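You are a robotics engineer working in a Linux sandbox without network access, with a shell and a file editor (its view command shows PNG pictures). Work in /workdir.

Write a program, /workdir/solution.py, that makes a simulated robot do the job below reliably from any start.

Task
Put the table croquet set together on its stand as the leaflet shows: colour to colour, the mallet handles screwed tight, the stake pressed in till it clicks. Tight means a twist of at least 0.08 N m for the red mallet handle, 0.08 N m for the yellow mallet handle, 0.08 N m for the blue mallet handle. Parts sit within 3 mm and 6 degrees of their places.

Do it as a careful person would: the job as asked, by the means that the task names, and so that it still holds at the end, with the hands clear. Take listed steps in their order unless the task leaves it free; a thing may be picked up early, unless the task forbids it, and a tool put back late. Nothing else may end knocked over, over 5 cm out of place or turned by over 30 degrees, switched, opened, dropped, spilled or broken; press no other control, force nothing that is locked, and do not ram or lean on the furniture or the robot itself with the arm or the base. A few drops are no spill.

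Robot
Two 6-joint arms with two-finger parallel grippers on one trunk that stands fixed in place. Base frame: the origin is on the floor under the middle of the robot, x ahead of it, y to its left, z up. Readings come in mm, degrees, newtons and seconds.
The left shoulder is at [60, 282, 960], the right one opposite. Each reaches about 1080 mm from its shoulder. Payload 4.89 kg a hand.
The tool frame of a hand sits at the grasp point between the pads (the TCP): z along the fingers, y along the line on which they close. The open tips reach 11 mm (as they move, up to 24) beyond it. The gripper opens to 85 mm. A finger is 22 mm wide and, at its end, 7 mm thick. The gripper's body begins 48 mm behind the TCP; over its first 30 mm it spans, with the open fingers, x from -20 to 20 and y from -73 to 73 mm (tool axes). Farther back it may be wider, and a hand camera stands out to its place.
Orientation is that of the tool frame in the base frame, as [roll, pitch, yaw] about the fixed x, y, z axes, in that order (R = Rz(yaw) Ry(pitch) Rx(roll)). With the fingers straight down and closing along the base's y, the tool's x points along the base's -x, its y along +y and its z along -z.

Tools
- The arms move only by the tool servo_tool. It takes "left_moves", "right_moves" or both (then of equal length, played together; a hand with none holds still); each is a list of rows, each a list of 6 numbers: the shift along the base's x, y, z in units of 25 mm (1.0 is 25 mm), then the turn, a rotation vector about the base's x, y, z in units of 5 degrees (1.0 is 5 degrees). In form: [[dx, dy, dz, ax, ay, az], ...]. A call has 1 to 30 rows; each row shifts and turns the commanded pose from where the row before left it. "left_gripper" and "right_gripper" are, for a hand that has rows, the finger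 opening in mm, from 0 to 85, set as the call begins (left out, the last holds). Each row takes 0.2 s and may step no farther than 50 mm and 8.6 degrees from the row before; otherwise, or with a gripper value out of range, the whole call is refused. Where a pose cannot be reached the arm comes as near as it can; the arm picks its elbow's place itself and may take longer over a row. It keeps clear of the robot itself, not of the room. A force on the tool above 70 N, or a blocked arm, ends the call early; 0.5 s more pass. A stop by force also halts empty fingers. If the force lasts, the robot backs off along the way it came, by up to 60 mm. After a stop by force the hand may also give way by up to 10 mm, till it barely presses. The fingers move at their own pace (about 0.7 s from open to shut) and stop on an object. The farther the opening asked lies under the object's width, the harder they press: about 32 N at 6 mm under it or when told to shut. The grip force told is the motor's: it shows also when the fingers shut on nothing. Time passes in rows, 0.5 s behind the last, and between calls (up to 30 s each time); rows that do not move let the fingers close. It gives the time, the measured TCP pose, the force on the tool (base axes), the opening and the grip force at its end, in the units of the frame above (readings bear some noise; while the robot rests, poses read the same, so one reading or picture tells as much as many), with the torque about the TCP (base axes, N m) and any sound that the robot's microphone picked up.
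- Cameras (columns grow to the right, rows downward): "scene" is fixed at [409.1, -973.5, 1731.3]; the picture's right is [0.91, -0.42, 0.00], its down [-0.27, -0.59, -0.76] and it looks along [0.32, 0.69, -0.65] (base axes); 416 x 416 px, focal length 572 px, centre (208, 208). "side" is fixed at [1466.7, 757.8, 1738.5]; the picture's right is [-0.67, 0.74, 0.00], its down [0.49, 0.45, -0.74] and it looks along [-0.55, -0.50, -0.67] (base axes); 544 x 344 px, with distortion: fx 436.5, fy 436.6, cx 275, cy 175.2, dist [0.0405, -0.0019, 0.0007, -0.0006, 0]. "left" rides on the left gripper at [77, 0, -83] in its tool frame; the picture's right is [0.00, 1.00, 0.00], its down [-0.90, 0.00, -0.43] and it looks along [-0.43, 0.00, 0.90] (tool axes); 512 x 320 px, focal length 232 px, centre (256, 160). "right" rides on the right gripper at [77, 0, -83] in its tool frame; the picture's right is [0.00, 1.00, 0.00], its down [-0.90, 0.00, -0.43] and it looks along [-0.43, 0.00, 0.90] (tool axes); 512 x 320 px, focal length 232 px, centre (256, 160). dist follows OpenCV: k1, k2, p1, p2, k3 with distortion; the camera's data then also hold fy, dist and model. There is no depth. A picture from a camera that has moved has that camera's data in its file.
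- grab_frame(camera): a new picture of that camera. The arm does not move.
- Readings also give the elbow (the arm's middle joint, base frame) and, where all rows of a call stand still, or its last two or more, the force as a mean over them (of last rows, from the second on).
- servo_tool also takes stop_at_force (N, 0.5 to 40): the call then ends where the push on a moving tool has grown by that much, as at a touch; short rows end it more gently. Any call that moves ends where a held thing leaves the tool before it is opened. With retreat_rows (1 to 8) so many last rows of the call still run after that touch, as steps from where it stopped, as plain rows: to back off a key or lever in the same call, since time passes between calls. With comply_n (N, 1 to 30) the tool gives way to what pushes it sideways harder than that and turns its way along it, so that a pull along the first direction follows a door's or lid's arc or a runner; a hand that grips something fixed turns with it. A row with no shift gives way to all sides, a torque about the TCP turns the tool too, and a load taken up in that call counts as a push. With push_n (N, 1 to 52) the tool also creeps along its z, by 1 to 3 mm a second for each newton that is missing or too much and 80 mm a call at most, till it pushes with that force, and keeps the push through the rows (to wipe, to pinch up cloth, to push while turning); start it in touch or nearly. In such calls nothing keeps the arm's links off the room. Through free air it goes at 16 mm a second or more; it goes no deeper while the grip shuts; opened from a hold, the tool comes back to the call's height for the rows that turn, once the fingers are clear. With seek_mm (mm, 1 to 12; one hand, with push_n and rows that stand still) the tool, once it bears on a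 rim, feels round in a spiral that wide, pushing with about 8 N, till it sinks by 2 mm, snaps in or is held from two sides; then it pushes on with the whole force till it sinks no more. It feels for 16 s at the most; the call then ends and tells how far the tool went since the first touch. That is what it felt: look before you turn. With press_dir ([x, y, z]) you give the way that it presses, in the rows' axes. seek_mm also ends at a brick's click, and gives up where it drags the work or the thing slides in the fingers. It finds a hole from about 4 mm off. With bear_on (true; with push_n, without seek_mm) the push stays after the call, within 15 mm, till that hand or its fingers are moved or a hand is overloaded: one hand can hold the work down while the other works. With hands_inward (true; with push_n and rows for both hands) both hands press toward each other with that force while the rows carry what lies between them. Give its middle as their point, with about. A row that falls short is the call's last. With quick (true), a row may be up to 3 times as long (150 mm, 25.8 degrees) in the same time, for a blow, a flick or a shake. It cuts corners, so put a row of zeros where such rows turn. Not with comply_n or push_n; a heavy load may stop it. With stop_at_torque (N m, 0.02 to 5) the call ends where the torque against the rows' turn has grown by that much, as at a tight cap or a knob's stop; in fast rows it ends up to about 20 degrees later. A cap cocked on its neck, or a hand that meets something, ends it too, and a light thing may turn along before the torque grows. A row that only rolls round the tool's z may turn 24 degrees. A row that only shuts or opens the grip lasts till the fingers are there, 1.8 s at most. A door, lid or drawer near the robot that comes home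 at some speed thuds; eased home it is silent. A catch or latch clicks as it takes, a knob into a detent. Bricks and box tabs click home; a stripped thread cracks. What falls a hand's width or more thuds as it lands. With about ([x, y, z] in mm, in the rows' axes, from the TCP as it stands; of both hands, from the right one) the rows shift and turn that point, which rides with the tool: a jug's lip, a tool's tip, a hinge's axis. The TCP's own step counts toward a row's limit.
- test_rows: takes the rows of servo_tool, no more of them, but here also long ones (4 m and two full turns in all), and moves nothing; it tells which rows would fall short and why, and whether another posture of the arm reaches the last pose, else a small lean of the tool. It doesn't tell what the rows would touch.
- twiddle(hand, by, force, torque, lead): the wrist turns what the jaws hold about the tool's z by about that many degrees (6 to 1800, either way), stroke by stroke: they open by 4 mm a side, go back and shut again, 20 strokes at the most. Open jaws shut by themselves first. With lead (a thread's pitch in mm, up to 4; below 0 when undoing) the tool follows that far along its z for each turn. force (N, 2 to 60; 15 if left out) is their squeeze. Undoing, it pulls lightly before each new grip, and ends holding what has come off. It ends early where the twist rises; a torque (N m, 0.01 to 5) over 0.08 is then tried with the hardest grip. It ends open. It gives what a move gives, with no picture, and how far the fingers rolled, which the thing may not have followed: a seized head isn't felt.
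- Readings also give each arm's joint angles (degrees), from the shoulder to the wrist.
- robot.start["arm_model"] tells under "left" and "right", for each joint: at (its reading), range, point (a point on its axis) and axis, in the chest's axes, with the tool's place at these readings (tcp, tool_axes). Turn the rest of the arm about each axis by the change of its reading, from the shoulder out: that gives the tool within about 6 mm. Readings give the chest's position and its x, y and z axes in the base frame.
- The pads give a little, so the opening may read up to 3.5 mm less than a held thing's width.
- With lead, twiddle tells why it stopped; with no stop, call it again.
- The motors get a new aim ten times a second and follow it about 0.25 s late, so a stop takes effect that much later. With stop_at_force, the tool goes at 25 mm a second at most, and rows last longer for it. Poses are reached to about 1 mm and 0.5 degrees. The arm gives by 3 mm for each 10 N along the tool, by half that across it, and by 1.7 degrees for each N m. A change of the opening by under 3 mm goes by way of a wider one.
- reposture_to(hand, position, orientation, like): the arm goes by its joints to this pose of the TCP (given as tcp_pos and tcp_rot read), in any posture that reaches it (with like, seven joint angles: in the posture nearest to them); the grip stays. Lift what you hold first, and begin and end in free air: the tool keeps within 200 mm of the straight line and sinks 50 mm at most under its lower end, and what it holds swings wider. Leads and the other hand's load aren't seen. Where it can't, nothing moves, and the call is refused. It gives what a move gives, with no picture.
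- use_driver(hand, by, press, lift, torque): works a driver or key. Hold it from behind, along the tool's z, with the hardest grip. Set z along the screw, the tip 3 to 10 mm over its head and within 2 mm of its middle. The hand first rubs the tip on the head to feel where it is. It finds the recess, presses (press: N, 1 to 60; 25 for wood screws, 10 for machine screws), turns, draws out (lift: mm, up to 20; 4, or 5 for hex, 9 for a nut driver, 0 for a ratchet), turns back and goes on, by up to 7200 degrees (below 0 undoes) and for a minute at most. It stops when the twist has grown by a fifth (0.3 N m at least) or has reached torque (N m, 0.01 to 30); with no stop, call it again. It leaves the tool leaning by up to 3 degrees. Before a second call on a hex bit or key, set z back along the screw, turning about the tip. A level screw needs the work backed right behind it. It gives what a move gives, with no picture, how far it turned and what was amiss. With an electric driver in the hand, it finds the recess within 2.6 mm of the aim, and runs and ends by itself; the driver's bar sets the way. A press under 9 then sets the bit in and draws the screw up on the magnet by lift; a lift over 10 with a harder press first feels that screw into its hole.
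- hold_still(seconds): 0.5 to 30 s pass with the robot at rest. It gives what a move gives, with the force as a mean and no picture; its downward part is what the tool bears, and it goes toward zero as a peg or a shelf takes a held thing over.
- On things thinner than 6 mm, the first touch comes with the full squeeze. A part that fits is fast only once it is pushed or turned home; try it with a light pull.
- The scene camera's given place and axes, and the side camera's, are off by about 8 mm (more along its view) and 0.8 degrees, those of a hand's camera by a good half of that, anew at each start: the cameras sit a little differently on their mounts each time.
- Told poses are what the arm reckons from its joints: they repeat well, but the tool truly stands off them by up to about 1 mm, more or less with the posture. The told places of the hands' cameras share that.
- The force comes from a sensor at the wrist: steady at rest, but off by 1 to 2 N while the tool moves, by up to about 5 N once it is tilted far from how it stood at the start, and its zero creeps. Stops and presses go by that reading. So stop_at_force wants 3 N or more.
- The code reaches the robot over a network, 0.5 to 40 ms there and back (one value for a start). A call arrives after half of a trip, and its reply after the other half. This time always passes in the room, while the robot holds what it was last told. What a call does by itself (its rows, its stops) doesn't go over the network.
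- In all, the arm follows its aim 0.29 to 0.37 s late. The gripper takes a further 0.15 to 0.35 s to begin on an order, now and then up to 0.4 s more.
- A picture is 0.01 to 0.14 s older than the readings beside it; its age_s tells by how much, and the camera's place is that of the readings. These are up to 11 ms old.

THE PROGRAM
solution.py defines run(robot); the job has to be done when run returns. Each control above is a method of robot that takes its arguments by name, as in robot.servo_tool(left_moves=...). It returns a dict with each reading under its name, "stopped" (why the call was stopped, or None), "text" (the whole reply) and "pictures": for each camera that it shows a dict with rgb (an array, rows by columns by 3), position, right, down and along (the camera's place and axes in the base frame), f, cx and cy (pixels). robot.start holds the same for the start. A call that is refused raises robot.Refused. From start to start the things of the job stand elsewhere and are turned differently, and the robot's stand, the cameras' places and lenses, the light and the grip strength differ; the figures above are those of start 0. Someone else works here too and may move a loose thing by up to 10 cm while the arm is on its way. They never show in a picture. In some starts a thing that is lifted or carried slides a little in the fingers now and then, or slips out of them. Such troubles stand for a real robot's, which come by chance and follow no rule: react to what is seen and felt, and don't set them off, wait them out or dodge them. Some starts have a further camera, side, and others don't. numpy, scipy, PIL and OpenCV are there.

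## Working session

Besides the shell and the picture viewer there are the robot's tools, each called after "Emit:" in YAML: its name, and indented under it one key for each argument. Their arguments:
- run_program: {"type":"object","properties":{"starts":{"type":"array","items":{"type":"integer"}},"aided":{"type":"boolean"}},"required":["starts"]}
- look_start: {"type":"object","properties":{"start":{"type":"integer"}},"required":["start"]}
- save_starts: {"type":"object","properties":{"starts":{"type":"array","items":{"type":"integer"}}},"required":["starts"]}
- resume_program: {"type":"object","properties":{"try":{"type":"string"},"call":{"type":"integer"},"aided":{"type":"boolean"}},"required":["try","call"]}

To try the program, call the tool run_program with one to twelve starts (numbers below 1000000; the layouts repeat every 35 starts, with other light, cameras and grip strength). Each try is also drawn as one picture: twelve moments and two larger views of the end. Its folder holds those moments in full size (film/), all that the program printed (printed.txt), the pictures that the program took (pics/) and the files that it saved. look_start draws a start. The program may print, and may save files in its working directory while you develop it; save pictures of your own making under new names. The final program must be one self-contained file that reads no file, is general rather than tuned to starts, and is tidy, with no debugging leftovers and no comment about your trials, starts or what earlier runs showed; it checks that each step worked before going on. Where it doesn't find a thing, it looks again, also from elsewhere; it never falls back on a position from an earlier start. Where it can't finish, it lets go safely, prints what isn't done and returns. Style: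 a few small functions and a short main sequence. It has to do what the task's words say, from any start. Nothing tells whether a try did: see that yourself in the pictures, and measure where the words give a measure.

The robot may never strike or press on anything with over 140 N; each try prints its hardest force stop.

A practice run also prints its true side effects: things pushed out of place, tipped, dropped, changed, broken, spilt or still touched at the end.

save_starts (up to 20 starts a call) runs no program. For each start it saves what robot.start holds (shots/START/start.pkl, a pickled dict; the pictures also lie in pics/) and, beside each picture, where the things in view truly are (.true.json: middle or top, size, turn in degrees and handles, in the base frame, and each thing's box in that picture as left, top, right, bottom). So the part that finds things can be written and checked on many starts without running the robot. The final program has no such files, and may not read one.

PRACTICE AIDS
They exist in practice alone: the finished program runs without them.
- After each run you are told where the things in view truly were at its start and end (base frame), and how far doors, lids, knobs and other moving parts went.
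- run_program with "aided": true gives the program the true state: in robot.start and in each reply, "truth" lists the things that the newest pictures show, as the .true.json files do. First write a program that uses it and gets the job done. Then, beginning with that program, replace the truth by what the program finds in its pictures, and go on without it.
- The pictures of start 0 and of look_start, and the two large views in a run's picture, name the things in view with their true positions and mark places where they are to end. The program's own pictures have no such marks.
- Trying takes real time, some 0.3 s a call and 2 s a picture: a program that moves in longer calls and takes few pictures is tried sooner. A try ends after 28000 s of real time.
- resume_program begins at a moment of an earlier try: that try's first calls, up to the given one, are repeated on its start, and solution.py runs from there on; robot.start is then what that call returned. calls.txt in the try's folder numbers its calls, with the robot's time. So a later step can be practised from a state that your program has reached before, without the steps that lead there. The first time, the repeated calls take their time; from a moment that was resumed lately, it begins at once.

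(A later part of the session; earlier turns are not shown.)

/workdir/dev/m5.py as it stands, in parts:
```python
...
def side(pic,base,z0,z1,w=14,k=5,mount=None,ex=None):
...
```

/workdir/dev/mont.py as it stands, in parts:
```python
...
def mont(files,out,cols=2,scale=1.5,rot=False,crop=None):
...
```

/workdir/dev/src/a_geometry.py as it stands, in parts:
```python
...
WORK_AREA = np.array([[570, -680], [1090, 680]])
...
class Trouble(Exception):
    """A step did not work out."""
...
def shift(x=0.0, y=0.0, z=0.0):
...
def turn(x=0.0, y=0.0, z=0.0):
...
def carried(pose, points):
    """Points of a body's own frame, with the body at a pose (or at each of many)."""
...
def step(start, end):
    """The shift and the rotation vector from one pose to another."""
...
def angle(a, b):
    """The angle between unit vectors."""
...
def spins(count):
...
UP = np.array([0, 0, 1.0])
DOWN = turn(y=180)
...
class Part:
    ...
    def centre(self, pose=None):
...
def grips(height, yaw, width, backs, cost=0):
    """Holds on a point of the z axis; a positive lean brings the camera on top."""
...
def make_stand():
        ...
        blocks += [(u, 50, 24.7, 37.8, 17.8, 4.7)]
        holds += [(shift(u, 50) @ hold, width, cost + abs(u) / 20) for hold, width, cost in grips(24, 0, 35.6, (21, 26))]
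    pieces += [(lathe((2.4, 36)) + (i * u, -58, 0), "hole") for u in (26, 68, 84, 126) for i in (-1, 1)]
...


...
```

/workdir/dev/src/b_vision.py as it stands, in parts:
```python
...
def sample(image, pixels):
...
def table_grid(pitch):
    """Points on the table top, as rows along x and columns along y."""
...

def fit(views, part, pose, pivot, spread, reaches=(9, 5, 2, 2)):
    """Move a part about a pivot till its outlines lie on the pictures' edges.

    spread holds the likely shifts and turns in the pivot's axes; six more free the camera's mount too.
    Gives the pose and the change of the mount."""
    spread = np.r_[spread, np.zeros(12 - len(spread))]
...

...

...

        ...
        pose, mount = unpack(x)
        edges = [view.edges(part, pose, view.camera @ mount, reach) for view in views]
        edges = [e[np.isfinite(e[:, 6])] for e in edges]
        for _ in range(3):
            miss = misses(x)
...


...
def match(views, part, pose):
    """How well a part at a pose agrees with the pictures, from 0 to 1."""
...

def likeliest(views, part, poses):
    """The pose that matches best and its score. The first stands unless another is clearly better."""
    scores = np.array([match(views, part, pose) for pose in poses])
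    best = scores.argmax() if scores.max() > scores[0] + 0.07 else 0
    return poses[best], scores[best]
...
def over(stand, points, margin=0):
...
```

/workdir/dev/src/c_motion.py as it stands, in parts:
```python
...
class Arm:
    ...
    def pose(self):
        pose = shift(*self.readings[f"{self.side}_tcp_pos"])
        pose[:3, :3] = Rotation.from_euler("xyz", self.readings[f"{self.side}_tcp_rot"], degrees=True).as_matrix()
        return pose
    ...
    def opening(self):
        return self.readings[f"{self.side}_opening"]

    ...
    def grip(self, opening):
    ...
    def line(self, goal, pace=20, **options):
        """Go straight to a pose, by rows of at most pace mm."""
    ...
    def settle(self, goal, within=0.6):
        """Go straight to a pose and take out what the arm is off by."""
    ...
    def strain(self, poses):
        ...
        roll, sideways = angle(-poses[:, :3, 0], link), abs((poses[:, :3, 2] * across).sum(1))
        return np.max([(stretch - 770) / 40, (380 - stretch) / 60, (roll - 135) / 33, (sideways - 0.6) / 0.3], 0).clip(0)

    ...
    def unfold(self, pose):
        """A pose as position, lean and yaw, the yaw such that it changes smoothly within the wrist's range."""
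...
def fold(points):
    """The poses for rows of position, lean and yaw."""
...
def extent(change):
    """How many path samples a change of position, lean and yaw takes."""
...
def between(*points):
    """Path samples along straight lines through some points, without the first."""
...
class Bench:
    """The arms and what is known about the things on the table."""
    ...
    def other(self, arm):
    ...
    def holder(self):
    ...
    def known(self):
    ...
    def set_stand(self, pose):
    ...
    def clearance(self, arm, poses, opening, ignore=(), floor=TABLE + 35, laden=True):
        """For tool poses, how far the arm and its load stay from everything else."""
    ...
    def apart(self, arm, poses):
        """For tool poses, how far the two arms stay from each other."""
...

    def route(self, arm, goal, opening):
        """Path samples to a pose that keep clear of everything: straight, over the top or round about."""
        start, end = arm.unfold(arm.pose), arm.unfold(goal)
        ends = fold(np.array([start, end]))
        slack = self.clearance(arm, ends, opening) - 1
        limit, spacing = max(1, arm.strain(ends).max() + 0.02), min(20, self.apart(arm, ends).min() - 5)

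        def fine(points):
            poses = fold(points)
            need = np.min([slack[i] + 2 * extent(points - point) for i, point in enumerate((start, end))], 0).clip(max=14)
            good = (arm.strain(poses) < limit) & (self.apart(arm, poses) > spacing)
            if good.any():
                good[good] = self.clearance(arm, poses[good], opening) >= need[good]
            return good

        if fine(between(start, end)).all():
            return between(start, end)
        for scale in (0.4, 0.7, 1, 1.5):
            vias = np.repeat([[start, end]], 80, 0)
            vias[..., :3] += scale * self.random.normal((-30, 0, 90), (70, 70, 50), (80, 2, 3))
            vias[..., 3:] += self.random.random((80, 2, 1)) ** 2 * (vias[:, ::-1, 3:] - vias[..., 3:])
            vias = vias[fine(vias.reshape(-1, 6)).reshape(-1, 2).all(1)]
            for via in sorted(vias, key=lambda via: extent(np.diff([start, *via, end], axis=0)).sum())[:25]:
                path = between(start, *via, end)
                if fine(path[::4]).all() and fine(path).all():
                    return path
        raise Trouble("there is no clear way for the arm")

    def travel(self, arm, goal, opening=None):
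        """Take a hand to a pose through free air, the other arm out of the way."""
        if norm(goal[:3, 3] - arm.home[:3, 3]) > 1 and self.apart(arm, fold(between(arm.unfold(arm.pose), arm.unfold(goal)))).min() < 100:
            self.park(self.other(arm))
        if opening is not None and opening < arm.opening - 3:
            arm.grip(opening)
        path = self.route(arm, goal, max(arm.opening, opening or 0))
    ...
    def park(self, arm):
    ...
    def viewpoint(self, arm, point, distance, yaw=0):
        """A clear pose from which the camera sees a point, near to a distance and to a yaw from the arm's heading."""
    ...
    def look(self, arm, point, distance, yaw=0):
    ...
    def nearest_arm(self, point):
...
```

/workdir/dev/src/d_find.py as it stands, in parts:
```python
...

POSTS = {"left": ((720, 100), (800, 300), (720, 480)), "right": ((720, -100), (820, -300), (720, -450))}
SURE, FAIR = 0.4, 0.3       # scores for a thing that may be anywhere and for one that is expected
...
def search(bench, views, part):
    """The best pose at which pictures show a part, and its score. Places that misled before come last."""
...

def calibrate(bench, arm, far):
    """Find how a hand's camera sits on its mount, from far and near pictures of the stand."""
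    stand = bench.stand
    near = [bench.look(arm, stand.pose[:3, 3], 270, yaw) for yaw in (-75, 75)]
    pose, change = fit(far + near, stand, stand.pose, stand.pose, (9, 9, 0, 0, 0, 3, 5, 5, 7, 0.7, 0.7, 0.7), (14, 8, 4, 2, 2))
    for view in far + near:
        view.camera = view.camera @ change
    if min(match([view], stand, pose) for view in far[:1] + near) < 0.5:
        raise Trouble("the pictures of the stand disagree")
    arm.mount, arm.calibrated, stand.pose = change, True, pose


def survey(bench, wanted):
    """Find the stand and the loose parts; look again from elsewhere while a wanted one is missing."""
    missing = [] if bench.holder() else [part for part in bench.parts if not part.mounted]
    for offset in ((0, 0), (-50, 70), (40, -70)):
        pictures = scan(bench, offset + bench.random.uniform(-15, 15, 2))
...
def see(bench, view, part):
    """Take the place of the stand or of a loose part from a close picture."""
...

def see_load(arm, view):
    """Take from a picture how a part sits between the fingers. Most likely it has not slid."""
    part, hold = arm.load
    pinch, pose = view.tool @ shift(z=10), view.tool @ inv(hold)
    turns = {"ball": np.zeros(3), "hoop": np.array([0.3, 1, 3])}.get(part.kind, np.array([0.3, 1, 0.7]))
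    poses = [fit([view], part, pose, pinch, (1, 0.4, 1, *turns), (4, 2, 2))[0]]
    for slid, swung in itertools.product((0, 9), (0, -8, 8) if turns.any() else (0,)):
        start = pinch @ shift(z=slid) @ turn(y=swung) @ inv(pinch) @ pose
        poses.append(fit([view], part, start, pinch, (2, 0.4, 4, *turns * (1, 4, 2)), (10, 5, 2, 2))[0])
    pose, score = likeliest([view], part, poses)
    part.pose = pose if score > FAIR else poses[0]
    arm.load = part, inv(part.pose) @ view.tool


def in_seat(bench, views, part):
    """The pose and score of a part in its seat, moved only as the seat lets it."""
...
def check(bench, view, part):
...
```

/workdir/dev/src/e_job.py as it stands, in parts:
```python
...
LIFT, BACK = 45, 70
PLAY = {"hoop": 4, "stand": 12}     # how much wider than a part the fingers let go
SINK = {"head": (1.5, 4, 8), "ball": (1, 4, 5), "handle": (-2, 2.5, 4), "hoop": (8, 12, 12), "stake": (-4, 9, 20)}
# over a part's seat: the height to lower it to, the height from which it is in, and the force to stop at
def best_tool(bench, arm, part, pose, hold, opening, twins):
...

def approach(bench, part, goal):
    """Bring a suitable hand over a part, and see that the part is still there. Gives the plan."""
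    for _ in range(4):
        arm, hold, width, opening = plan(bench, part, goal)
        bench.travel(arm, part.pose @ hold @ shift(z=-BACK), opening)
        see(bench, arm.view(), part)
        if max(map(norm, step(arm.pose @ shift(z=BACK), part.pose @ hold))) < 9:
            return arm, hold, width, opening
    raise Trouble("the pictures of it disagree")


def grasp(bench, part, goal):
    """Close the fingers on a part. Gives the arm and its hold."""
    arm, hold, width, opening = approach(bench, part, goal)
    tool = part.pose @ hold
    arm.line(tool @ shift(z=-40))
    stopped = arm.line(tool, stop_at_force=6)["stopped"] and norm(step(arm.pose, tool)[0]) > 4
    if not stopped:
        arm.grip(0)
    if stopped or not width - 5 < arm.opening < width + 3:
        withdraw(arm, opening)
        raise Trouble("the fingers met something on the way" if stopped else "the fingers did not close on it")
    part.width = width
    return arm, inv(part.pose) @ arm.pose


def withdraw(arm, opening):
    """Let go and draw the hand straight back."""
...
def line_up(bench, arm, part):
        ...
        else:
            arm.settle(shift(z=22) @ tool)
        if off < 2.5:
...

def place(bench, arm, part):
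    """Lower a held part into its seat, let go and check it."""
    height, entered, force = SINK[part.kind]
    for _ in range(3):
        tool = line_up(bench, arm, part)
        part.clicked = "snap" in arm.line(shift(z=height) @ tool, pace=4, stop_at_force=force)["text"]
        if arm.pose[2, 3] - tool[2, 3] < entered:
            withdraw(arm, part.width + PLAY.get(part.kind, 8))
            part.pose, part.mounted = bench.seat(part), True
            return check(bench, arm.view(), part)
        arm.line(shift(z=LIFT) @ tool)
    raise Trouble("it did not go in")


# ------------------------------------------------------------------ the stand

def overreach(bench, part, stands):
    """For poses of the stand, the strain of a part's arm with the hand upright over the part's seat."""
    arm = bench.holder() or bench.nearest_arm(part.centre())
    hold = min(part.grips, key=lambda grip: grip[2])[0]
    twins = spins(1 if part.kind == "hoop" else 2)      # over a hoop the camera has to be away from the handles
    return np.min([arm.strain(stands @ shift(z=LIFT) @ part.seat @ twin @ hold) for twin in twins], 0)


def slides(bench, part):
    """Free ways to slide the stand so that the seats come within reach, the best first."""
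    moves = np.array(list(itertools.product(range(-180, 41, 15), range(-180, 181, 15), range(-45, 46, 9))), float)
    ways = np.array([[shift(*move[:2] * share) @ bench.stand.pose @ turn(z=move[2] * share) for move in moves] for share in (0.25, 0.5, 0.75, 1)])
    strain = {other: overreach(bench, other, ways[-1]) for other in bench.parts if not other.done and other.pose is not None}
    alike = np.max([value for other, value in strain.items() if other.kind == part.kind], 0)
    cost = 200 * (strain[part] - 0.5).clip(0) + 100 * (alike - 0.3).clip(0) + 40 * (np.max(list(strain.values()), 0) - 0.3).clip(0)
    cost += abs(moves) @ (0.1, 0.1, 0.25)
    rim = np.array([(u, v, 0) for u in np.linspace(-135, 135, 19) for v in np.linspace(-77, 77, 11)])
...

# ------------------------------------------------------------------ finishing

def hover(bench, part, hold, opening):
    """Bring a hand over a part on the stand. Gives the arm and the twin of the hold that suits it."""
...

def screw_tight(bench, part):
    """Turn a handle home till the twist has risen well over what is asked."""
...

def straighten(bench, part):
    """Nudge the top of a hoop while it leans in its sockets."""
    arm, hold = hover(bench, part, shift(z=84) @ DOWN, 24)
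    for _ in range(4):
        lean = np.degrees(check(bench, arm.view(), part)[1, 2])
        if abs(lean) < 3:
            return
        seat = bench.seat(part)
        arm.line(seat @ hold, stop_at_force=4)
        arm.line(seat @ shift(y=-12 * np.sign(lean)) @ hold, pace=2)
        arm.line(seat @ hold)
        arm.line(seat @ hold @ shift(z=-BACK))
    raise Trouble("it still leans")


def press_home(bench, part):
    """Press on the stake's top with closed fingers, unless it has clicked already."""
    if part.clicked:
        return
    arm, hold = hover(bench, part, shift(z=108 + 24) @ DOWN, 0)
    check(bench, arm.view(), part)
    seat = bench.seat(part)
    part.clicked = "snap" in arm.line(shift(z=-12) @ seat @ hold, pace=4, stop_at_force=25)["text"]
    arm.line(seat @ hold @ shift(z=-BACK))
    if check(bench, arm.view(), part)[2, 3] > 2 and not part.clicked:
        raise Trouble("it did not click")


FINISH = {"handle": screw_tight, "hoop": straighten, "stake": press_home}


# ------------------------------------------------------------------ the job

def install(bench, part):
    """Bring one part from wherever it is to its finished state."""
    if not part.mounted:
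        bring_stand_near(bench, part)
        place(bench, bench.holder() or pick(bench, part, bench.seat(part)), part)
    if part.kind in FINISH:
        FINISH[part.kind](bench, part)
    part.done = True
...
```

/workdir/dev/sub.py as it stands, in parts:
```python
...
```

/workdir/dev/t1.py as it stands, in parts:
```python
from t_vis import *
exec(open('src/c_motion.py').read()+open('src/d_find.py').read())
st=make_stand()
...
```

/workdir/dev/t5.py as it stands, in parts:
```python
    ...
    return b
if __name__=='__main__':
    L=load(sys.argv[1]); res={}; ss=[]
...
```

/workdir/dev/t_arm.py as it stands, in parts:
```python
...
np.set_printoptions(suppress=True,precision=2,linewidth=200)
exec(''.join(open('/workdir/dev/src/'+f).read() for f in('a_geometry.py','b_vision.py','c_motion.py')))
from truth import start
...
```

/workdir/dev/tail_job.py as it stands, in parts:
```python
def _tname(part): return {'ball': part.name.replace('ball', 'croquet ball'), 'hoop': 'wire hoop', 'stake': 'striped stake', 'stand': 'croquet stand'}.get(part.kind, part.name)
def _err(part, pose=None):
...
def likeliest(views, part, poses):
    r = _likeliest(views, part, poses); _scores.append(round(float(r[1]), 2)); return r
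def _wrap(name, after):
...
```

View /tmp/a.png

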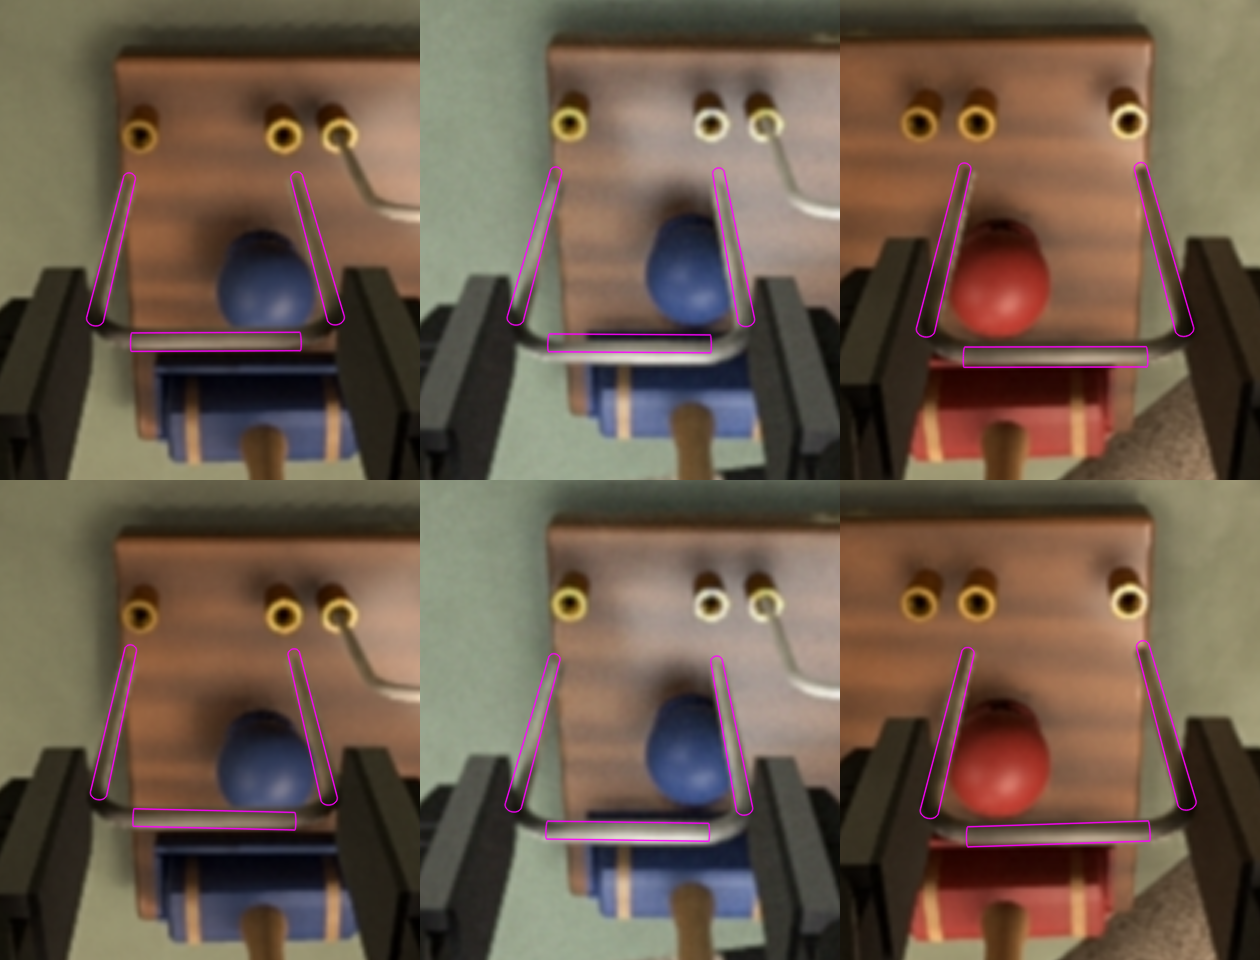

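```bash
cd /workdir/dev; python3 - <<'EOF'
from sub import *
sub('a_geometry.py','grips(24, 0, 35.6, (21, 26))','grips(24, 0, 35.6, (21,))')
sub('b_vision.py','def fit(views, part, pose, pivot, spread, reaches=(9, 5, 2, 2)):','def fit(views, part, pose, pivot, spread, reaches=(9, 5, 2, 2), seen=None):')
sub('b_vision.py','''    Gives the pose and the change of the mount."""''','''    seen holds a first pose for each picture, where these differ. Gives the pose and the change of the mount."""''')
sub('b_vision.py','''        edges = [view.edges(part, pose, view.camera @ mount, reach) for view in views]
        edges = [e[np.isfinite(e[:, 6])] for e in edges]
''','''        edges = [view.edges(part, start, view.camera @ mount, reach) for view, start in zip(views, seen or [pose] * len(views))]
        edges, seen = [e[np.isfinite(e[:, 6])] for e in edges], None
''')
sub('b_vision.py','''def likeliest(views, part, poses):''','''def likeliest(views, part, poses, margin=0.07):''')
sub('b_vision.py','scores[0] + 0.07','scores[0] + margin')
sub('d_find.py','''POSTS = {"left": ((720, 100), (800, 300), (720, 480)), "right": ((720, -100), (820, -300), (720, -450))}''',
'''POSTS = {"left": ((680, 100), (800, 300), (680, 480)), "right": ((680, -100), (820, -300), (680, -450))}''')
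sub('d_find.py','((0, 0), (-50, 70), (40, -70))','((0, 0), (-30, 70), (30, -70))')
block('d_find.py','def calibrate(','def survey(','''def calibrate(bench, arm, far):
    """Find how a hand's camera sits on its mount, from far and near pictures of the stand."""
    stand = bench.stand
    views = far + [bench.look(arm, stand.pose[:3, 3], 270, yaw) for yaw in (-75, 75)]
    seen = [search(bench, [view], stand) for view in views]
    seen = [pose if score > FAIR else stand.pose for pose, score in seen]
    pose, change = fit(views, stand, stand.pose, stand.pose, (12, 12, 0, 0, 0, 3, 5, 5, 7, 0.7, 0.7, 0.7), (12, 6, 3, 2, 2), seen)
    for view in views:
        view.camera = view.camera @ change
    if min(match([view], stand, pose) for view in (views[0], *views[-2:])) < 0.5:
        raise Trouble("the pictures of the stand disagree")
    arm.mount, arm.calibrated, stand.pose = change, True, pose


''')
block('d_find.py','def see_load(','def in_seat(','''def see_load(arm, view):
    """Take from a picture how a part sits between the fingers. Most likely it has not slid."""
    part, hold = arm.load
    pinch, pose = view.tool @ shift(z=10), view.tool @ inv(hold)
    turns = np.array({"ball": (0, 0, 0), "head": (0.3, 0.4, 0.7), "hoop": (0.3, 1, 3)}.get(part.kind, (0.3, 1, 0.7)))
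    poses = [fit([view], part, pose, pinch, (1, 0.4, 1, *turns), (4, 2, 2))[0]]
    for slid, swung in itertools.product((0, 9), (0, -8, 8) if turns[1] >= 1 else (0,)):
        start = pinch @ shift(z=slid) @ turn(y=swung) @ inv(pinch) @ pose
        poses.append(fit([view], part, start, pinch, (2, 0.4, 4, *turns * (1, 4, 2)), (10, 5, 2, 2))[0])
    pose, score = likeliest([view], part, poses, 0.13)
    part.pose = pose if score > FAIR else poses[0]
    arm.load = part, inv(part.pose) @ view.tool


''')
sub('c_motion.py','(roll - 135) / 33','(roll - 138) / 33')
sub('e_job.py','"hoop": (8, 12, 12)','"hoop": (4, 11, 12)')
block('e_job.py','def approach(','def withdraw','''def approach(bench, part, goal):
    """Bring a suitable hand over a part, and see that the part is still there. Gives the plan."""
    for _ in range(4):
        arm, hold, width, opening = plan(bench, part, goal)
        bench.travel(arm, part.pose @ hold @ shift(z=-BACK), opening)
        see(bench, arm.view(), part)
        if max(map(norm, step(arm.pose @ shift(z=BACK), part.pose @ hold))) < 9:
            return arm, hold, width, opening
    raise Trouble("the pictures of it disagree")


def grasp(bench, part, goal):
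    """Close the fingers on a part. Gives the arm and its hold."""
    for _ in range(2):
        arm, hold, part.width, opening = approach(bench, part, goal)
        tool = part.pose @ hold
        arm.line(tool @ shift(z=-40))
        if not arm.line(tool, stop_at_force=6)["stopped"] or norm(step(arm.pose, tool)[0]) < 4:
            arm.grip(0)
            if part.width - 5 < arm.opening < part.width + 3:
                return arm, inv(part.pose) @ arm.pose
        withdraw(arm, opening)
    raise Trouble("the fingers did not close on it")


''')
block('e_job.py','def place(','# ------------------------------------------------------------------ the stand','''def place(bench, arm, part):
    """Lower a held part into its seat and let go. Where it stands on the rim, try a little to each side."""
    height, entered, force = SINK[part.kind]
    for aside in (0, 1.8, -1.8):
        tool = shift(*aside * bench.stand.pose[:3, 1]) @ line_up(bench, arm, part)
        arm.settle(shift(z=20) @ tool)
        part.clicked = "snap" in arm.line(shift(z=height) @ tool, pace=4, stop_at_force=force)["text"]
        if arm.pose[2, 3] - tool[2, 3] < entered:
            part.pose, part.mounted = bench.seat(part), True
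            return withdraw(arm, part.width + PLAY.get(part.kind, 8))
        arm.line(shift(z=22) @ tool)
    raise Trouble("it did not go in")


''')
sub('e_job.py','arm.settle(shift(z=20) @ tool)','arm.settle(shift(z=22) @ tool)')
block('e_job.py','def slides(','# ------------------------------------------------------------------ finishing','''def slides(bench, parts):
    """Free ways to slide the stand that bring some parts' seats into easier reach, the best first."""
    moves = np.array(list(itertools.product(range(-180, 41, 15), range(-180, 181, 15), range(-63, 64, 9))), float)
    ways = np.array([[shift(*move[:2] * share) @ bench.stand.pose @ turn(z=move[2] * share) for move in moves]
                     for share in (0.25, 0.5, 0.75, 1)])
    strain = overreach(bench, parts, ways[-1])
    later = overreach(bench, [part for part in bench.known() if not part.mounted], ways[-1])
    cost = 200 * (strain - 0.4).clip(0) + 60 * (later - 0.4).clip(0) + abs(moves) @ (0.1, 0.1, 0.25)
    rim = np.array([(u, v, 0) for u in np.linspace(-135, 135, 19) for v in np.linspace(-77, 77, 11)])
    free = (sample(bench.room, (carried(ways, rim)[..., 1::-1] - WORK_AREA[0, ::-1]) / 5) > 7).all((0, 2))
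    better = strain < overreach(bench, parts, bench.stand.pose[None]) - 0.2
    return [ways[:, i] for i in np.argsort(cost) if free[i] and better[i]]


def bring_stand_near(bench, part):
    """Slide the stand over the table where seats are beyond reach; for the last time before the handles go in."""
    parts = [other for other in bench.known() if not other.mounted and part.kind in (other.kind, "handle")]
    if overreach(bench, parts, bench.stand.pose[None]) < (0.9 if part.kind in ("hoop", "stake") else 0.7):
        return
    survey(bench, [part])
    for way in slides(bench, [other for other in parts if other.pose is not None])[:1]:
        arm, hold = grasp(bench, bench.stand, way[-1])
        for pose in way:
            if arm.line(pose @ hold, pace=6, stop_at_force=25)["stopped"]:
                break
        bench.set_stand(arm.pose @ inv(hold))
        withdraw(arm, bench.stand.width + PLAY["stand"])
        see(bench, arm.view(), bench.stand)


''')
block('e_job.py','def overreach(','def slides(','''def overreach(bench, parts, stands):
    """For poses of the stand, the worst strain of the arms that bring some parts, the hand upright over each seat."""
    worst = np.zeros(len(stands))
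    for part in parts:
        arm = bench.holder() or bench.nearest_arm(part.centre())
        hold = min(part.grips, key=lambda grip: grip[2])[0]
        twins = spins(1 if part.kind == "hoop" else 2)      # over a hoop the camera has to be away from the handles
        worst = np.maximum(worst, np.min([arm.strain(stands @ shift(z=LIFT) @ part.seat @ twin @ hold) for twin in twins], 0))
    return worst


''')
block('e_job.py','def hover(','def hover(' if False else 'def screw_tight(','''def confirm(bench, part):
    """Make sure that a part is in its seat, from where the hand is if that is near. Gives its pose in the seat's frame."""
    point = part.centre(bench.seat(part))
    near = [arm for arm in bench.arms if norm(arm.pose[:3, 3] - point) < 130]
    return check(bench, near[0].view() if near else bench.look(bench.nearest_arm(point), point, 200), part)


def hover(bench, part, hold, opening):
    """Bring a hand over a part on the stand. Gives the arm and the twin of the hold that suits it."""
    options = [(*best_tool(bench, arm, part, bench.seat(part), hold, opening, part.twins), arm) for arm in bench.arms]
    cost, twin, arm = min(options, key=lambda option: option[0] + 5 * (norm(option[2].pose[:3, 3] - part.centre()) > 250))
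    if not np.isfinite(cost):
        raise Trouble("no hand can get at it")
    bench.travel(arm, bench.seat(part) @ twin @ hold @ shift(z=-BACK), opening)
    return arm, twin @ hold


''')
block('e_job.py','def straighten(',None,'''def straighten(bench, part):
    """Nudge the top of a leaning hoop just past upright, where it stays."""
    arm, hold = hover(bench, part, shift(z=84) @ DOWN, 24)
    push, before = 12.8, 0
    for _ in range(7):
        lean = np.degrees(check(bench, arm.view(), part)[1, 2])
        if abs(lean) < 3:
            return
        push += 0.9 * np.sign(lean * before)
        seat, before = bench.seat(part), lean
        arm.line(seat @ hold, stop_at_force=4)
        arm.line(seat @ shift(y=-push * np.sign(lean)) @ hold, pace=2)
        arm.line(seat @ hold, pace=3)
        arm.line(seat @ hold @ shift(z=-BACK))
    raise Trouble("it still leans")


def press_home(bench, part):
    """Press on the stake's top with closed fingers, unless it has clicked already."""
    if not part.clicked:
        arm, hold = hover(bench, part, shift(z=108 + 24) @ DOWN, 0)
        check(bench, arm.view(), part)
        seat = bench.seat(part)
        part.clicked = "snap" in arm.line(shift(z=-12) @ seat @ hold, pace=4, stop_at_force=25)["text"]
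        arm.line(seat @ hold @ shift(z=-BACK))
    if confirm(bench, part)[2, 3] > 2 and not part.clicked:
        raise Trouble("it did not click")


FINISH = {"head": confirm, "ball": confirm, "handle": screw_tight, "hoop": straighten, "stake": press_home}


# ------------------------------------------------------------------ the job

def install(bench, part):
    """Bring one part from wherever it is to its finished state."""
    if not part.mounted:
        bring_stand_near(bench, part)
        place(bench, bench.holder() or pick(bench, part, bench.seat(part)), part)
    FINISH[part.kind](bench, part)
    part.done = True


def persist(bench, part, tries=6):
    """Install a part, taking a fresh look at the table after each failure."""
    for attempt in range(tries):
        try:
            if attempt or part.pose is None:
                survey(bench, [part] if attempt else [other for other in bench.parts if not other.done])
            return install(bench, part)
        except Trouble as trouble:
            print(f"{part.name}: {trouble}")


def inspect(bench):
    """Look at the stand from two sides, and put each part that seems amiss back on the list."""
    middle = bench.stand.pose[:3, 3] + 60 * UP
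    views = [bench.look(bench.nearest_arm(middle), middle, 300, yaw) for yaw in (-75, 75)]
    see(bench, views[0], bench.stand)
    for part in bench.parts:
        if part.done and part.kind != "head":       # a handle that stands right tells of its head
            pose, score = in_seat(bench, views, part)
            part.done = score > SURE and angle(pose[:3, 2], UP) < 3.5


def run(robot):
    bench = Bench(robot)
    for part in bench.parts:
        persist(bench, part)
    inspect(bench)
    for part in bench.parts:
        if not part.done:
            persist(bench, part)
    for arm in bench.arms:
        bench.park(arm)
    print("Not done:", [part.name for part in bench.parts if not part.done])
''')
EOF
sed -i 's/def likeliest(views, part, poses):/def likeliest(views, part, poses, *m):/; s/_likeliest(views, part, poses)/_likeliest(views, part, poses, *m)/' tail_job.py
cat > k1.py <<'EOF'
# kinematic dry run of the whole job on true layouts
from t5 import *
from truth import truth
def setup(s):
    class R2: start=start(s)
    b=Bench(R2); T=truth(s); hoops=[t for t in T if t['name']=='wire hoop']
    st=[t for t in T if t['name']=='croquet stand'][0]; b.stand.pose=shift(*st['centre'][:2],740)@turn(z=st['yaw'])
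    hoops.sort(key=lambda t:norm(np.array(t['centre'])-st['centre']))
    for p in b.parts:
        C=hoops[:1] if p.kind=='hoop' else [t for t in T if t['name']==tname(p)]
        if p.kind=='hoop': hoops=hoops[1:]
        if C: p.pose=shift(*C[0]['centre'])@turn(z=C[0]['yaw'])@shift(*-np.array(p.blocks[0][:3])); b.walls=np.maximum(b.walls,p.centre()[:2]+(40,70))
    b.boards=[t for t in T if 'board' in t['name']]
    for a in b.arms: put(a,a.home)
    return b
def put(a,pose,o=None):
    a.readings[a.side+'_tcp_pos']=pose[:3,3]; a.readings[a.side+'_tcp_rot']=Rotation.from_matrix(pose[:3,:3]).as_euler('xyz',degrees=True)
    if o is not None: a.readings[a.side+'_opening']=o
def room(b):
    g=table_grid(5); free=(g[...,0]>590)&~((g[...,0]>965)&(g[...,1]>60))&(g[...,1]<625)
    for t in b.boards: free&=~(abs(carried(inv(shift(*t['centre'])@turn(z=t['yaw'])),g)[...,:2])<np.array(t['size'][:2])[::1 if t['size'][0]>t['size'][1] else -1]/2+3).all(-1)
    for p in b.known():
        if not p.mounted: free&=~(abs(carried(inv(p.pose),g)[...,:2])<np.array(p.blocks[0][3:5])+8).all(-1)
    free|=over(b.stand.pose,g,12)
    b.room=5*cv2.distanceTransform(np.pad(np.uint8(free),1),cv2.DIST_L2,5)[1:-1,1:-1]
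def fake_travel(self,arm,goal,opening=None):
    if norm(goal[:3,3]-arm.home[:3,3])>1 and self.apart(arm,fold(between(arm.unfold(arm.pose),arm.unfold(goal)))).min()<100: self.park(self.other(arm))
    self.route(arm,goal,max(min(arm.opening,opening if opening is not None else 99),opening or 0)); put(arm,goal,opening)
Bench.travel=fake_travel
def dry(s):
    b=setup(s); out=[]; S0=b.stand.pose
    for p in b.parts:
        if p.pose is None: out.append(p.name+'?'); continue
        try:
            parts=[o for o in b.known() if not o.mounted and p.kind in (o.kind,'handle')]
            w=overreach(b,parts,b.stand.pose[None])[0]
            if w>=(0.9 if p.kind in('hoop','stake') else 0.7):
                room(b); W=slides(b,parts)
                if W:
                    arm,hold,_,o=plan(b,b.stand,W[0][-1]); d,r=step(b.stand.pose,W[0][-1]); b.set_stand(W[0][-1])
                    out.append('SLIDE@%s(%.1f>%.1f %d,%d,%d)'%(p.kind,w,overreach(b,parts,b.stand.pose[None])[0],d[0],d[1],r[2]))
                else: out.append('NOSLIDE@%s(%.1f)'%(p.kind,w))
            arm,hold,p.width,o=plan(b,p,b.seat(p)); lean=angle(-hold[:3,2],UP)
            b.travel(arm,p.pose@hold@shift(z=-BACK),o); arm.load=p,hold; put(arm,shift(z=LIFT)@p.pose@hold,p.width)
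            c,tw=best_tool(b,arm,p,b.seat(p),hold,p.width+PLAY.get(p.kind,8),p.twins); arm.load=p,tw@hold
            b.travel(arm,shift(z=LIFT)@b.seat(p)@tw@hold); arm.load=None; put(arm,b.seat(p)@tw@hold@shift(z=-BACK)); p.pose=b.seat(p); p.mounted=p.done=True
            if lean>1 or c>14: out.append('%s%s:l%d c%d'%(p.name[0],p.kind[:4],round(lean),c))
            if p.kind in('handle','hoop','stake'): hover(b,p,shift(z={'handle':196,'hoop':84,'stake':132}[p.kind])@DOWN,{'handle':34,'hoop':24,'stake':0}[p.kind])
        except Trouble as e: out.append(f'FAIL {p.name}: {e}'); p.pose=b.seat(p); p.mounted=p.done=True; b.left.load=b.right.load=None
    try:
        for p in b.parts[9:13]: hover(b,p,shift(z=84)@DOWN,24)
        m=b.stand.pose[:3,3]+60*UP
        for yaw in(-75,75): a=b.nearest_arm(m); b.travel(a,b.viewpoint(a,m,300,yaw))
    except Trouble as e: out.append(f'FAIL end {e}')
    print(s,*out,flush=True)
if __name__=='__main__':
    for s in map(int,sys.argv[1:]): dry(s)
EOF
(python3 k1.py $(seq 0 2 34) > /tmp/k0.txt 2>&1 &) ; time python3 k1.py $(seq 1 2 34) > /tmp/k1.txt 2>&1; sleep 20; sort -n /tmp/k0.txt /tmp/k1.txt
```

```text
0 SLIDE@head(2.3>0.0 -90,-30,-63) rball:l30 c11 yball:l30 c11 rhand:l15 c2 yhand:l15 c2 bhand:l15 c2 hhoop:l15 c2 hhoop:l0 c15
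1 bhead:l15 c14 SLIDE@handle(2.0>0.5 -45,-60,-9) hhoop:l15 c2 hhoop:l0 c16
2 yhead:l15 c12 bhead:l30 c17 SLIDE@ball(0.8>0.0 0,-45,62) bball:l15 c7 SLIDE@handle(0.8>0.4 -30,15,18) hhoop:l0 c16
3 SLIDE@head(1.3>0.4 -15,15,9) SLIDE@ball(1.5>0.7 15,45,18) SLIDE@handle(1.1>0.4 -45,15,26) hhoop:l15 c2 hhoop:l0 c16
4 SLIDE@head(0.9>0.0 -45,-75,36) bball:l15 c7 SLIDE@handle(0.9>0.5 -45,45,36) hhoop:l15 c2 hhoop:l0 c16
5 rhead:l30 c19 yhead:l15 c14 SLIDE@ball(2.2>0.1 -90,-15,45) rball:l15 c2 SLIDE@handle(1.8>0.6 -75,-75,-45) rhand:l15 c2 yhand:l15 c2 bhand:l15 c2 hhoop:l15 c2 hhoop:l0 c16
6
7 rhead:l15 c12 SLIDE@handle(1.4>0.8 0,-30,-9) NOSLIDE@handle(0.8) NOSLIDE@handle(0.8) hhoop:l15 c7 FAIL hoop 1: no hand can get at it FAIL hoop 2: there is no clear way for the arm FAIL hoop 3: there is no clear way for the arm hhoop:l0 c17 FAIL end no hand can get at it
8 SLIDE@ball(1.8>0.0 -135,-30,-18) bball:l30 c2 hhoop:l15 c2 hhoop:l0 c17
9 SLIDE@ball(0.7>0.0 -75,-75,-54) rball:l30 c10 SLIDE@handle(2.8>1.1 -105,45,54) SLIDE@handle(1.1>0.7 0,-30,0) yhand:l15 c2 NOSLIDE@handle(0.7) hhoop:l15 c2 FAIL hoop 4: there is no clear way for the arm
10 rball:l30 c11 SLIDE@handle(4.3>0.8 -120,-45,63) rhand:l15 c2 NOSLIDE@handle(0.8) yhand:l15 c2 NOSLIDE@handle(0.8) bhand:l15 c2 hhoop:l15 c3 hhoop:l0 c20
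11 SLIDE@head(3.1>0.9 -90,15,0) rhead:l15 c12 bball:l15 c7 SLIDE@handle(1.2>0.8 0,-30,0) rhand:l15 c2 NOSLIDE@handle(0.8) yhand:l15 c2 NOSLIDE@handle(0.8) bhand:l15 c2 hhoop:l15 c4 FAIL hoop 2: there is no clear way for the arm FAIL hoop 3: there is no clear way for the arm
12 rhead:l30 c13 SLIDE@ball(1.4>0.1 15,45,36) bhand:l15 c2 hhoop:l0 c16
13 SLIDE@head(1.7>0.0 -90,60,-18) bhead:l15 c7 bball:l15 c7 SLIDE@handle(2.6>2.1 0,-45,9) NOSLIDE@handle(2.1) yhand:l15 c2 NOSLIDE@handle(2.1) bhand:l15 c4 FAIL blue mallet handle: no hand can get at it
14 yhead:l30 c12 bhead:l15 c13 bball:l15 c7 SLIDE@handle(4.8>0.8 -135,-120,-18) rhand:l15 c2 NOSLIDE@handle(0.8) yhand:l15 c2 NOSLIDE@handle(0.8) bhand:l15 c2 FAIL hoop 4: there is no clear way for the arm
15 SLIDE@head(2.0>0.5 -60,15,-9) yball:l30 c11 SLIDE@handle(1.6>0.9 0,-60,0) NOSLIDE@handle(0.9) NOSLIDE@handle(0.9) hhoop:l15 c4 FAIL hoop 3: there is no clear way for the arm
16 rhead:l30 c18 yhead:l15 c6 SLIDE@ball(1.4>0.0 -135,-30,62) rball:l15 c7 yball:l15 c7 rhand:l15 c2 yhand:l15 c2 bhand:l15 c2 hhoop:l15 c2 hhoop:l0 c19
17 SLIDE@head(2.3>0.0 -135,-15,26) rball:l30 c11 SLIDE@handle(1.0>0.8 -15,-15,-9) rhand:l15 c2
18 yhead:l15 c14 rball:l15 c7 yball:l30 c2 SLIDE@handle(3.6>1.3 -60,-75,0) rhand:l15 c2 yhand:l15 c2 bhand:l15 c2
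19 SLIDE@handle(2.1>0.4 -30,-75,54) FAIL hoop 3: there is no clear way for the arm hhoop:l0 c16
20 SLIDE@ball(0.8>0.0 -30,0,-45) hhoop:l15 c2 hhoop:l0 c17
21 SLIDE@head(0.9>0.3 -60,-105,-26) yball:l30 c11 bball:l15 c2 SLIDE@handle(0.9>0.4 0,-120,54) rhand:l15 c2 yhand:l15 c2 bhand:l15 c2 FAIL hoop 3: there is no clear way for the arm
22 SLIDE@head(2.0>0.5 -45,-15,-26) rhead:l0 c14 SLIDE@handle(2.4>0.4 -75,-15,36)
23 bhead:l15 c7 SLIDE@handle(3.2>1.4 -15,-135,18) NOSLIDE@handle(1.4) NOSLIDE@handle(1.4) bhand:l15 c2 FAIL blue mallet handle: no hand can get at it
24 SLIDE@head(1.7>0.0 -105,-15,-36) yhead:l15 c13
25 SLIDE@head(1.5>0.7 -15,45,-9) rhead:l30 c17 yhead:l15 c12 bball:l15 c2 SLIDE@handle(1.4>0.8 0,-45,0) rhand:l15 c2 NOSLIDE@handle(0.8) NOSLIDE@handle(0.8) hhoop:l15 c5 FAIL hoop 3: there is no clear way for the arm
26 yhead:l30 c17 bhead:l15 c12 SLIDE@handle(2.0>0.8 0,-90,0) NOSLIDE@handle(0.8) NOSLIDE@handle(0.8) hhoop:l15 c5 FAIL hoop 2: there is no clear way for the arm FAIL hoop 3: there is no clear way for the arm
27 yhead:l15 c5 SLIDE@ball(1.1>0.0 -135,-90,-18) yball:l30 c11 hhoop:l15 c2 hhoop:l0 c17
28 SLIDE@head(1.2>0.2 -105,-75,0) yball:l30 c11 rhand:l15 c2 yhand:l15 c2
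29 yhead:l30 c11 bball:l15 c7 SLIDE@handle(2.3>0.5 -60,-60,-8) hhoop:l15 c2 hhoop:l0 c16
30 bhead:l15 c15 rball:l30 c11 SLIDE@handle(2.6>0.5 -75,-60,-9) rhand:l15 c2
31 SLIDE@handle(1.4>0.2 15,-90,18)
32 SLIDE@ball(0.9>0.0 -90,-105,-27) bball:l30 c2 rhand:l15 c2 yhand:l15 c2 bhand:l15 c2 hhoop:l0 c16
33 SLIDE@head(1.0>0.0 -60,-15,-36) hhoop:l0 c16
34 SLIDE@head(0.9>0.4 -45,-45,0) rhead:l30 c12 SLIDE@ball(0.9>0.4 0,15,18) NOSLIDE@handle(1.7) NOSLIDE@handle(1.7) NOSLIDE@handle(1.7) bhand:l15 c2 FAIL blue mallet handle: no hand can get at it hhoop:l0 c15
real	2m30.878s
user	2m13.834s
sys	0m6.837s
```

```bash
cd /workdir/dev; cat > k2.py <<'EOF'
from k1 import *
def topdown(b,extra=()):
    k=0.55; im=np.full((int(560*k),int(1300*k),3),255,np.uint8); P=lambda p:np.int32(np.stack([(650-np.array(p)[...,1])*k,(1080-np.array(p)[...,0])*k],-1))
    g=table_grid(5)
    for p in g[b.room==0]: cv2.circle(im,tuple(map(int,P(p))),2,(200,200,200),-1)
    for a in b.arms:
        for r,c in((880,(255,0,0)),(915,(0,160,0))): cv2.circle(im,tuple(map(int,P(a.base))),int(r*k),c,1)
    for S,c in [(b.stand.pose,(120,60,0))]+[(e,(255,0,255)) for e in extra]:
        cv2.polylines(im,[P(carried(S,np.array([[-135,-77,0],[135,-77,0],[135,77,0],[-135,77,0.]])))],True,c,2)
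        for p in b.parts[6:]: cv2.circle(im,tuple(map(int,P((S@p.seat)[:3,3]))),4,(255,0,0) if p.kind=='handle' else (0,160,0),-1)
    for p in b.known():
        if not p.mounted: cv2.circle(im,tuple(map(int,P(p.centre()))),5,(0,0,255),1)
    return im
if __name__=='__main__':
    ims=[]
    for s in map(int,sys.argv[1:]):
        b=setup(s); room(b); im=topdown(b); cv2.putText(im,str(s),(5,25),0,0.9,(0,0,0),2); ims.append(im)
    mont(ims,'/tmp/a.png',2,1)
EOF
python3 k2.py 7 13 23 34 18 14
```

```text
(no output)
```

View /tmp/a.png

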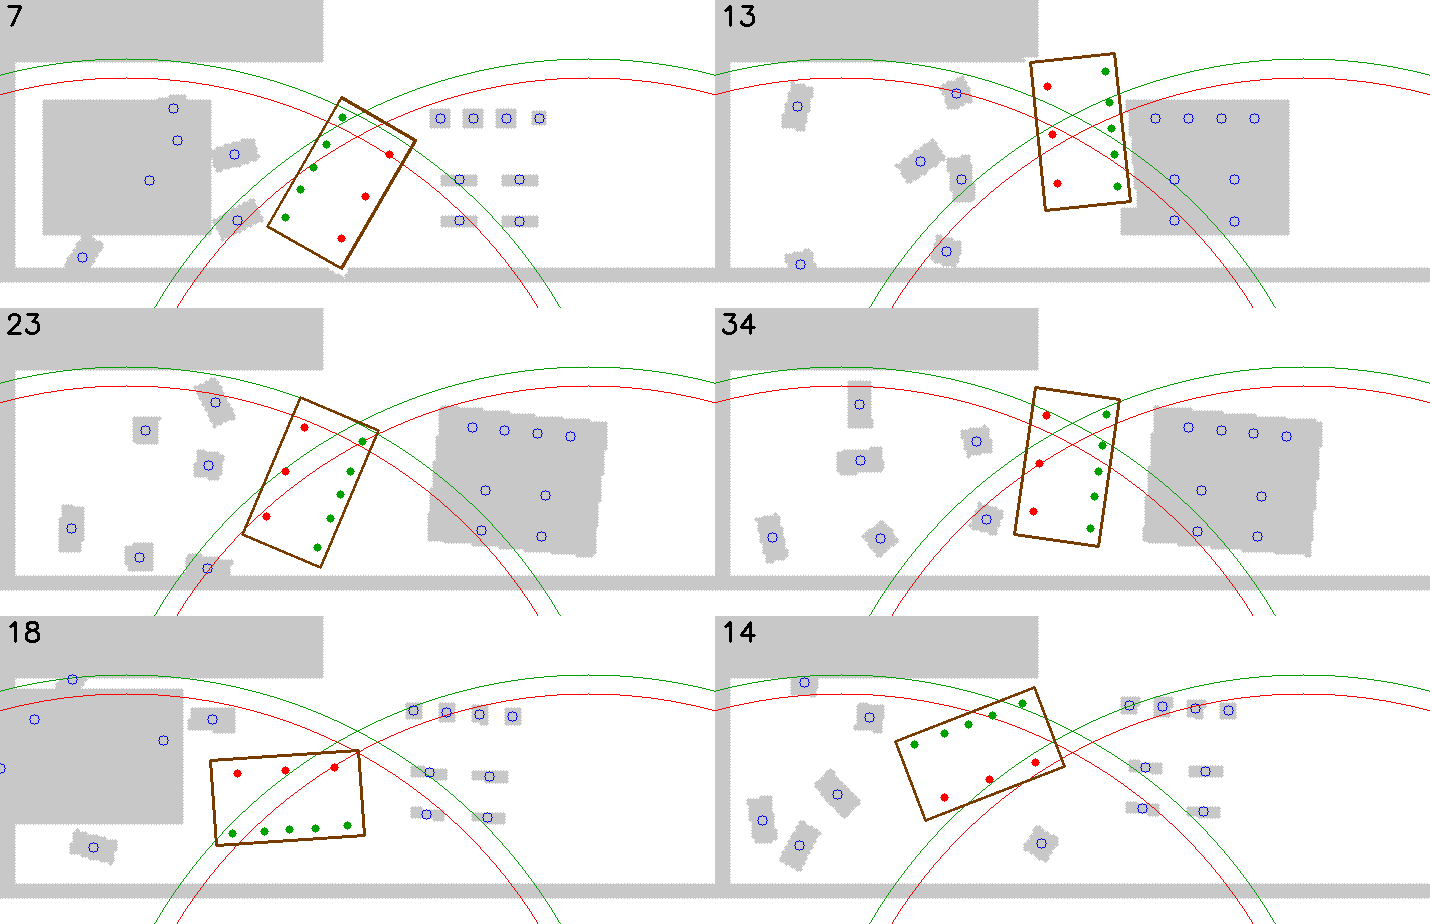

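```bash
cd /workdir/dev; python3 - <<'EOF'
from sub import *
block('c_motion.py','    def route(','    def travel(','''    def route(self, arm, goal, opening):
        """Path samples to a pose that keep clear of everything. Trees of clear lines grow from both ends till they meet."""
        start, end = arm.unfold(arm.pose), arm.unfold(goal)
        ends = fold(np.array([start, end]))
        slack = self.clearance(arm, ends, opening) - 1
        limit, spacing = max(1, arm.strain(ends).max() + 0.02), min(20, self.apart(arm, ends).min() - 5)

        def fine(points):
            poses = fold(points)
            need = np.min([slack[i] + 2 * extent(points - point) for i, point in enumerate((start, end))], 0).clip(max=14)
            return ((arm.strain(poses) < limit).all() and (self.apart(arm, poses) > spacing).all()
                    and (self.clearance(arm, poses, opening) >= need).all())

        def joined(a, b):
            return fine(between(a, b)[::-5]) and fine(between(a, b))

        def shortened(chain):
            reached = next(i for i in range(len(chain) - 1, 0, -1) if i == 1 or joined(chain[0], chain[i]))
            return chain[:1] + (shortened(chain[reached:]) if reached < len(chain) - 1 else chain[-1:])

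        if joined(start, end):
            return between(start, end)
        trees = [[start]], [[end]]
        for scale in np.geomspace(0.3, 2, 3000) * self.random.uniform(0.3, 1, 3000):
            via = start + (end - start) * self.random.uniform(-0.2, 1.2, 2).clip(0, 1).repeat(3)
            via += scale * self.random.normal((-30, 0, 100, 0, 0, 0), (70, 70, 60, 8, 8, 15))
            if fine(via[None]):
                chains = [min(tree, key=lambda chain: extent(via - chain[-1])) + [via] for tree in trees]
                grown = [tree.append(chain) for tree, chain in zip(trees, chains) if joined(*chain[-2:])]
                if len(grown) == 2:
                    return between(*shortened(chains[0] + chains[1][-2::-1]))
        raise Trouble("there is no clear way for the arm")

''')
block('e_job.py','def overreach(','def slides(','''def overreach(bench, part, stands):
    """For poses of the stand, how hard it is to get at a part's seat: 0 is easy, 1 or more cannot be done."""
    def easiest(arms, grips):
        holds = np.array([twin @ hold for hold, _, _ in grips for twin in part.twins[::max(1, len(part.twins) // 8)]])
        lean = angle(holds[:, :3, 2], -UP)
        usable = lean < 35
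        if part.kind == "hoop":     # the camera and the hand have to be away from the handles
            usable &= carried(holds, np.array([[82, 0, -93.0], [0, 0, -150]]))[..., 1].max(1) < 45
        tools = stands[:, None] @ shift(z=LIFT) @ part.seat @ holds[usable]
        return np.min([arm.strain(tools.reshape(-1, 4, 4)).reshape(len(stands), -1) + lean[usable] / 70 for arm in arms], (0, 2))

    placing = easiest([bench.holder() or bench.nearest_arm(part.centre())], part.grips[:9 * len(part.grips):len(part.grips) // 9][:9])
    return np.maximum(placing, easiest(bench.arms, TOUCHES[part.kind])) if part.kind in TOUCHES else placing


''')
EOF
grep -n "def grips" -A5 src/a_geometry.py
```

```text
113:def grips(height, yaw, width, backs, cost=0):
114-    """Holds on a point of the z axis; a positive lean brings the camera on top."""
115-    return [(shift(z=height) @ turn(z=yaw) @ DOWN @ turn(y=lean) @ shift(z=-back), width, cost + 2 * i + abs(lean) / 15)
116-            for lean in range(-30, 91, 15) for i, back in enumerate(backs)]
117-
118-
```

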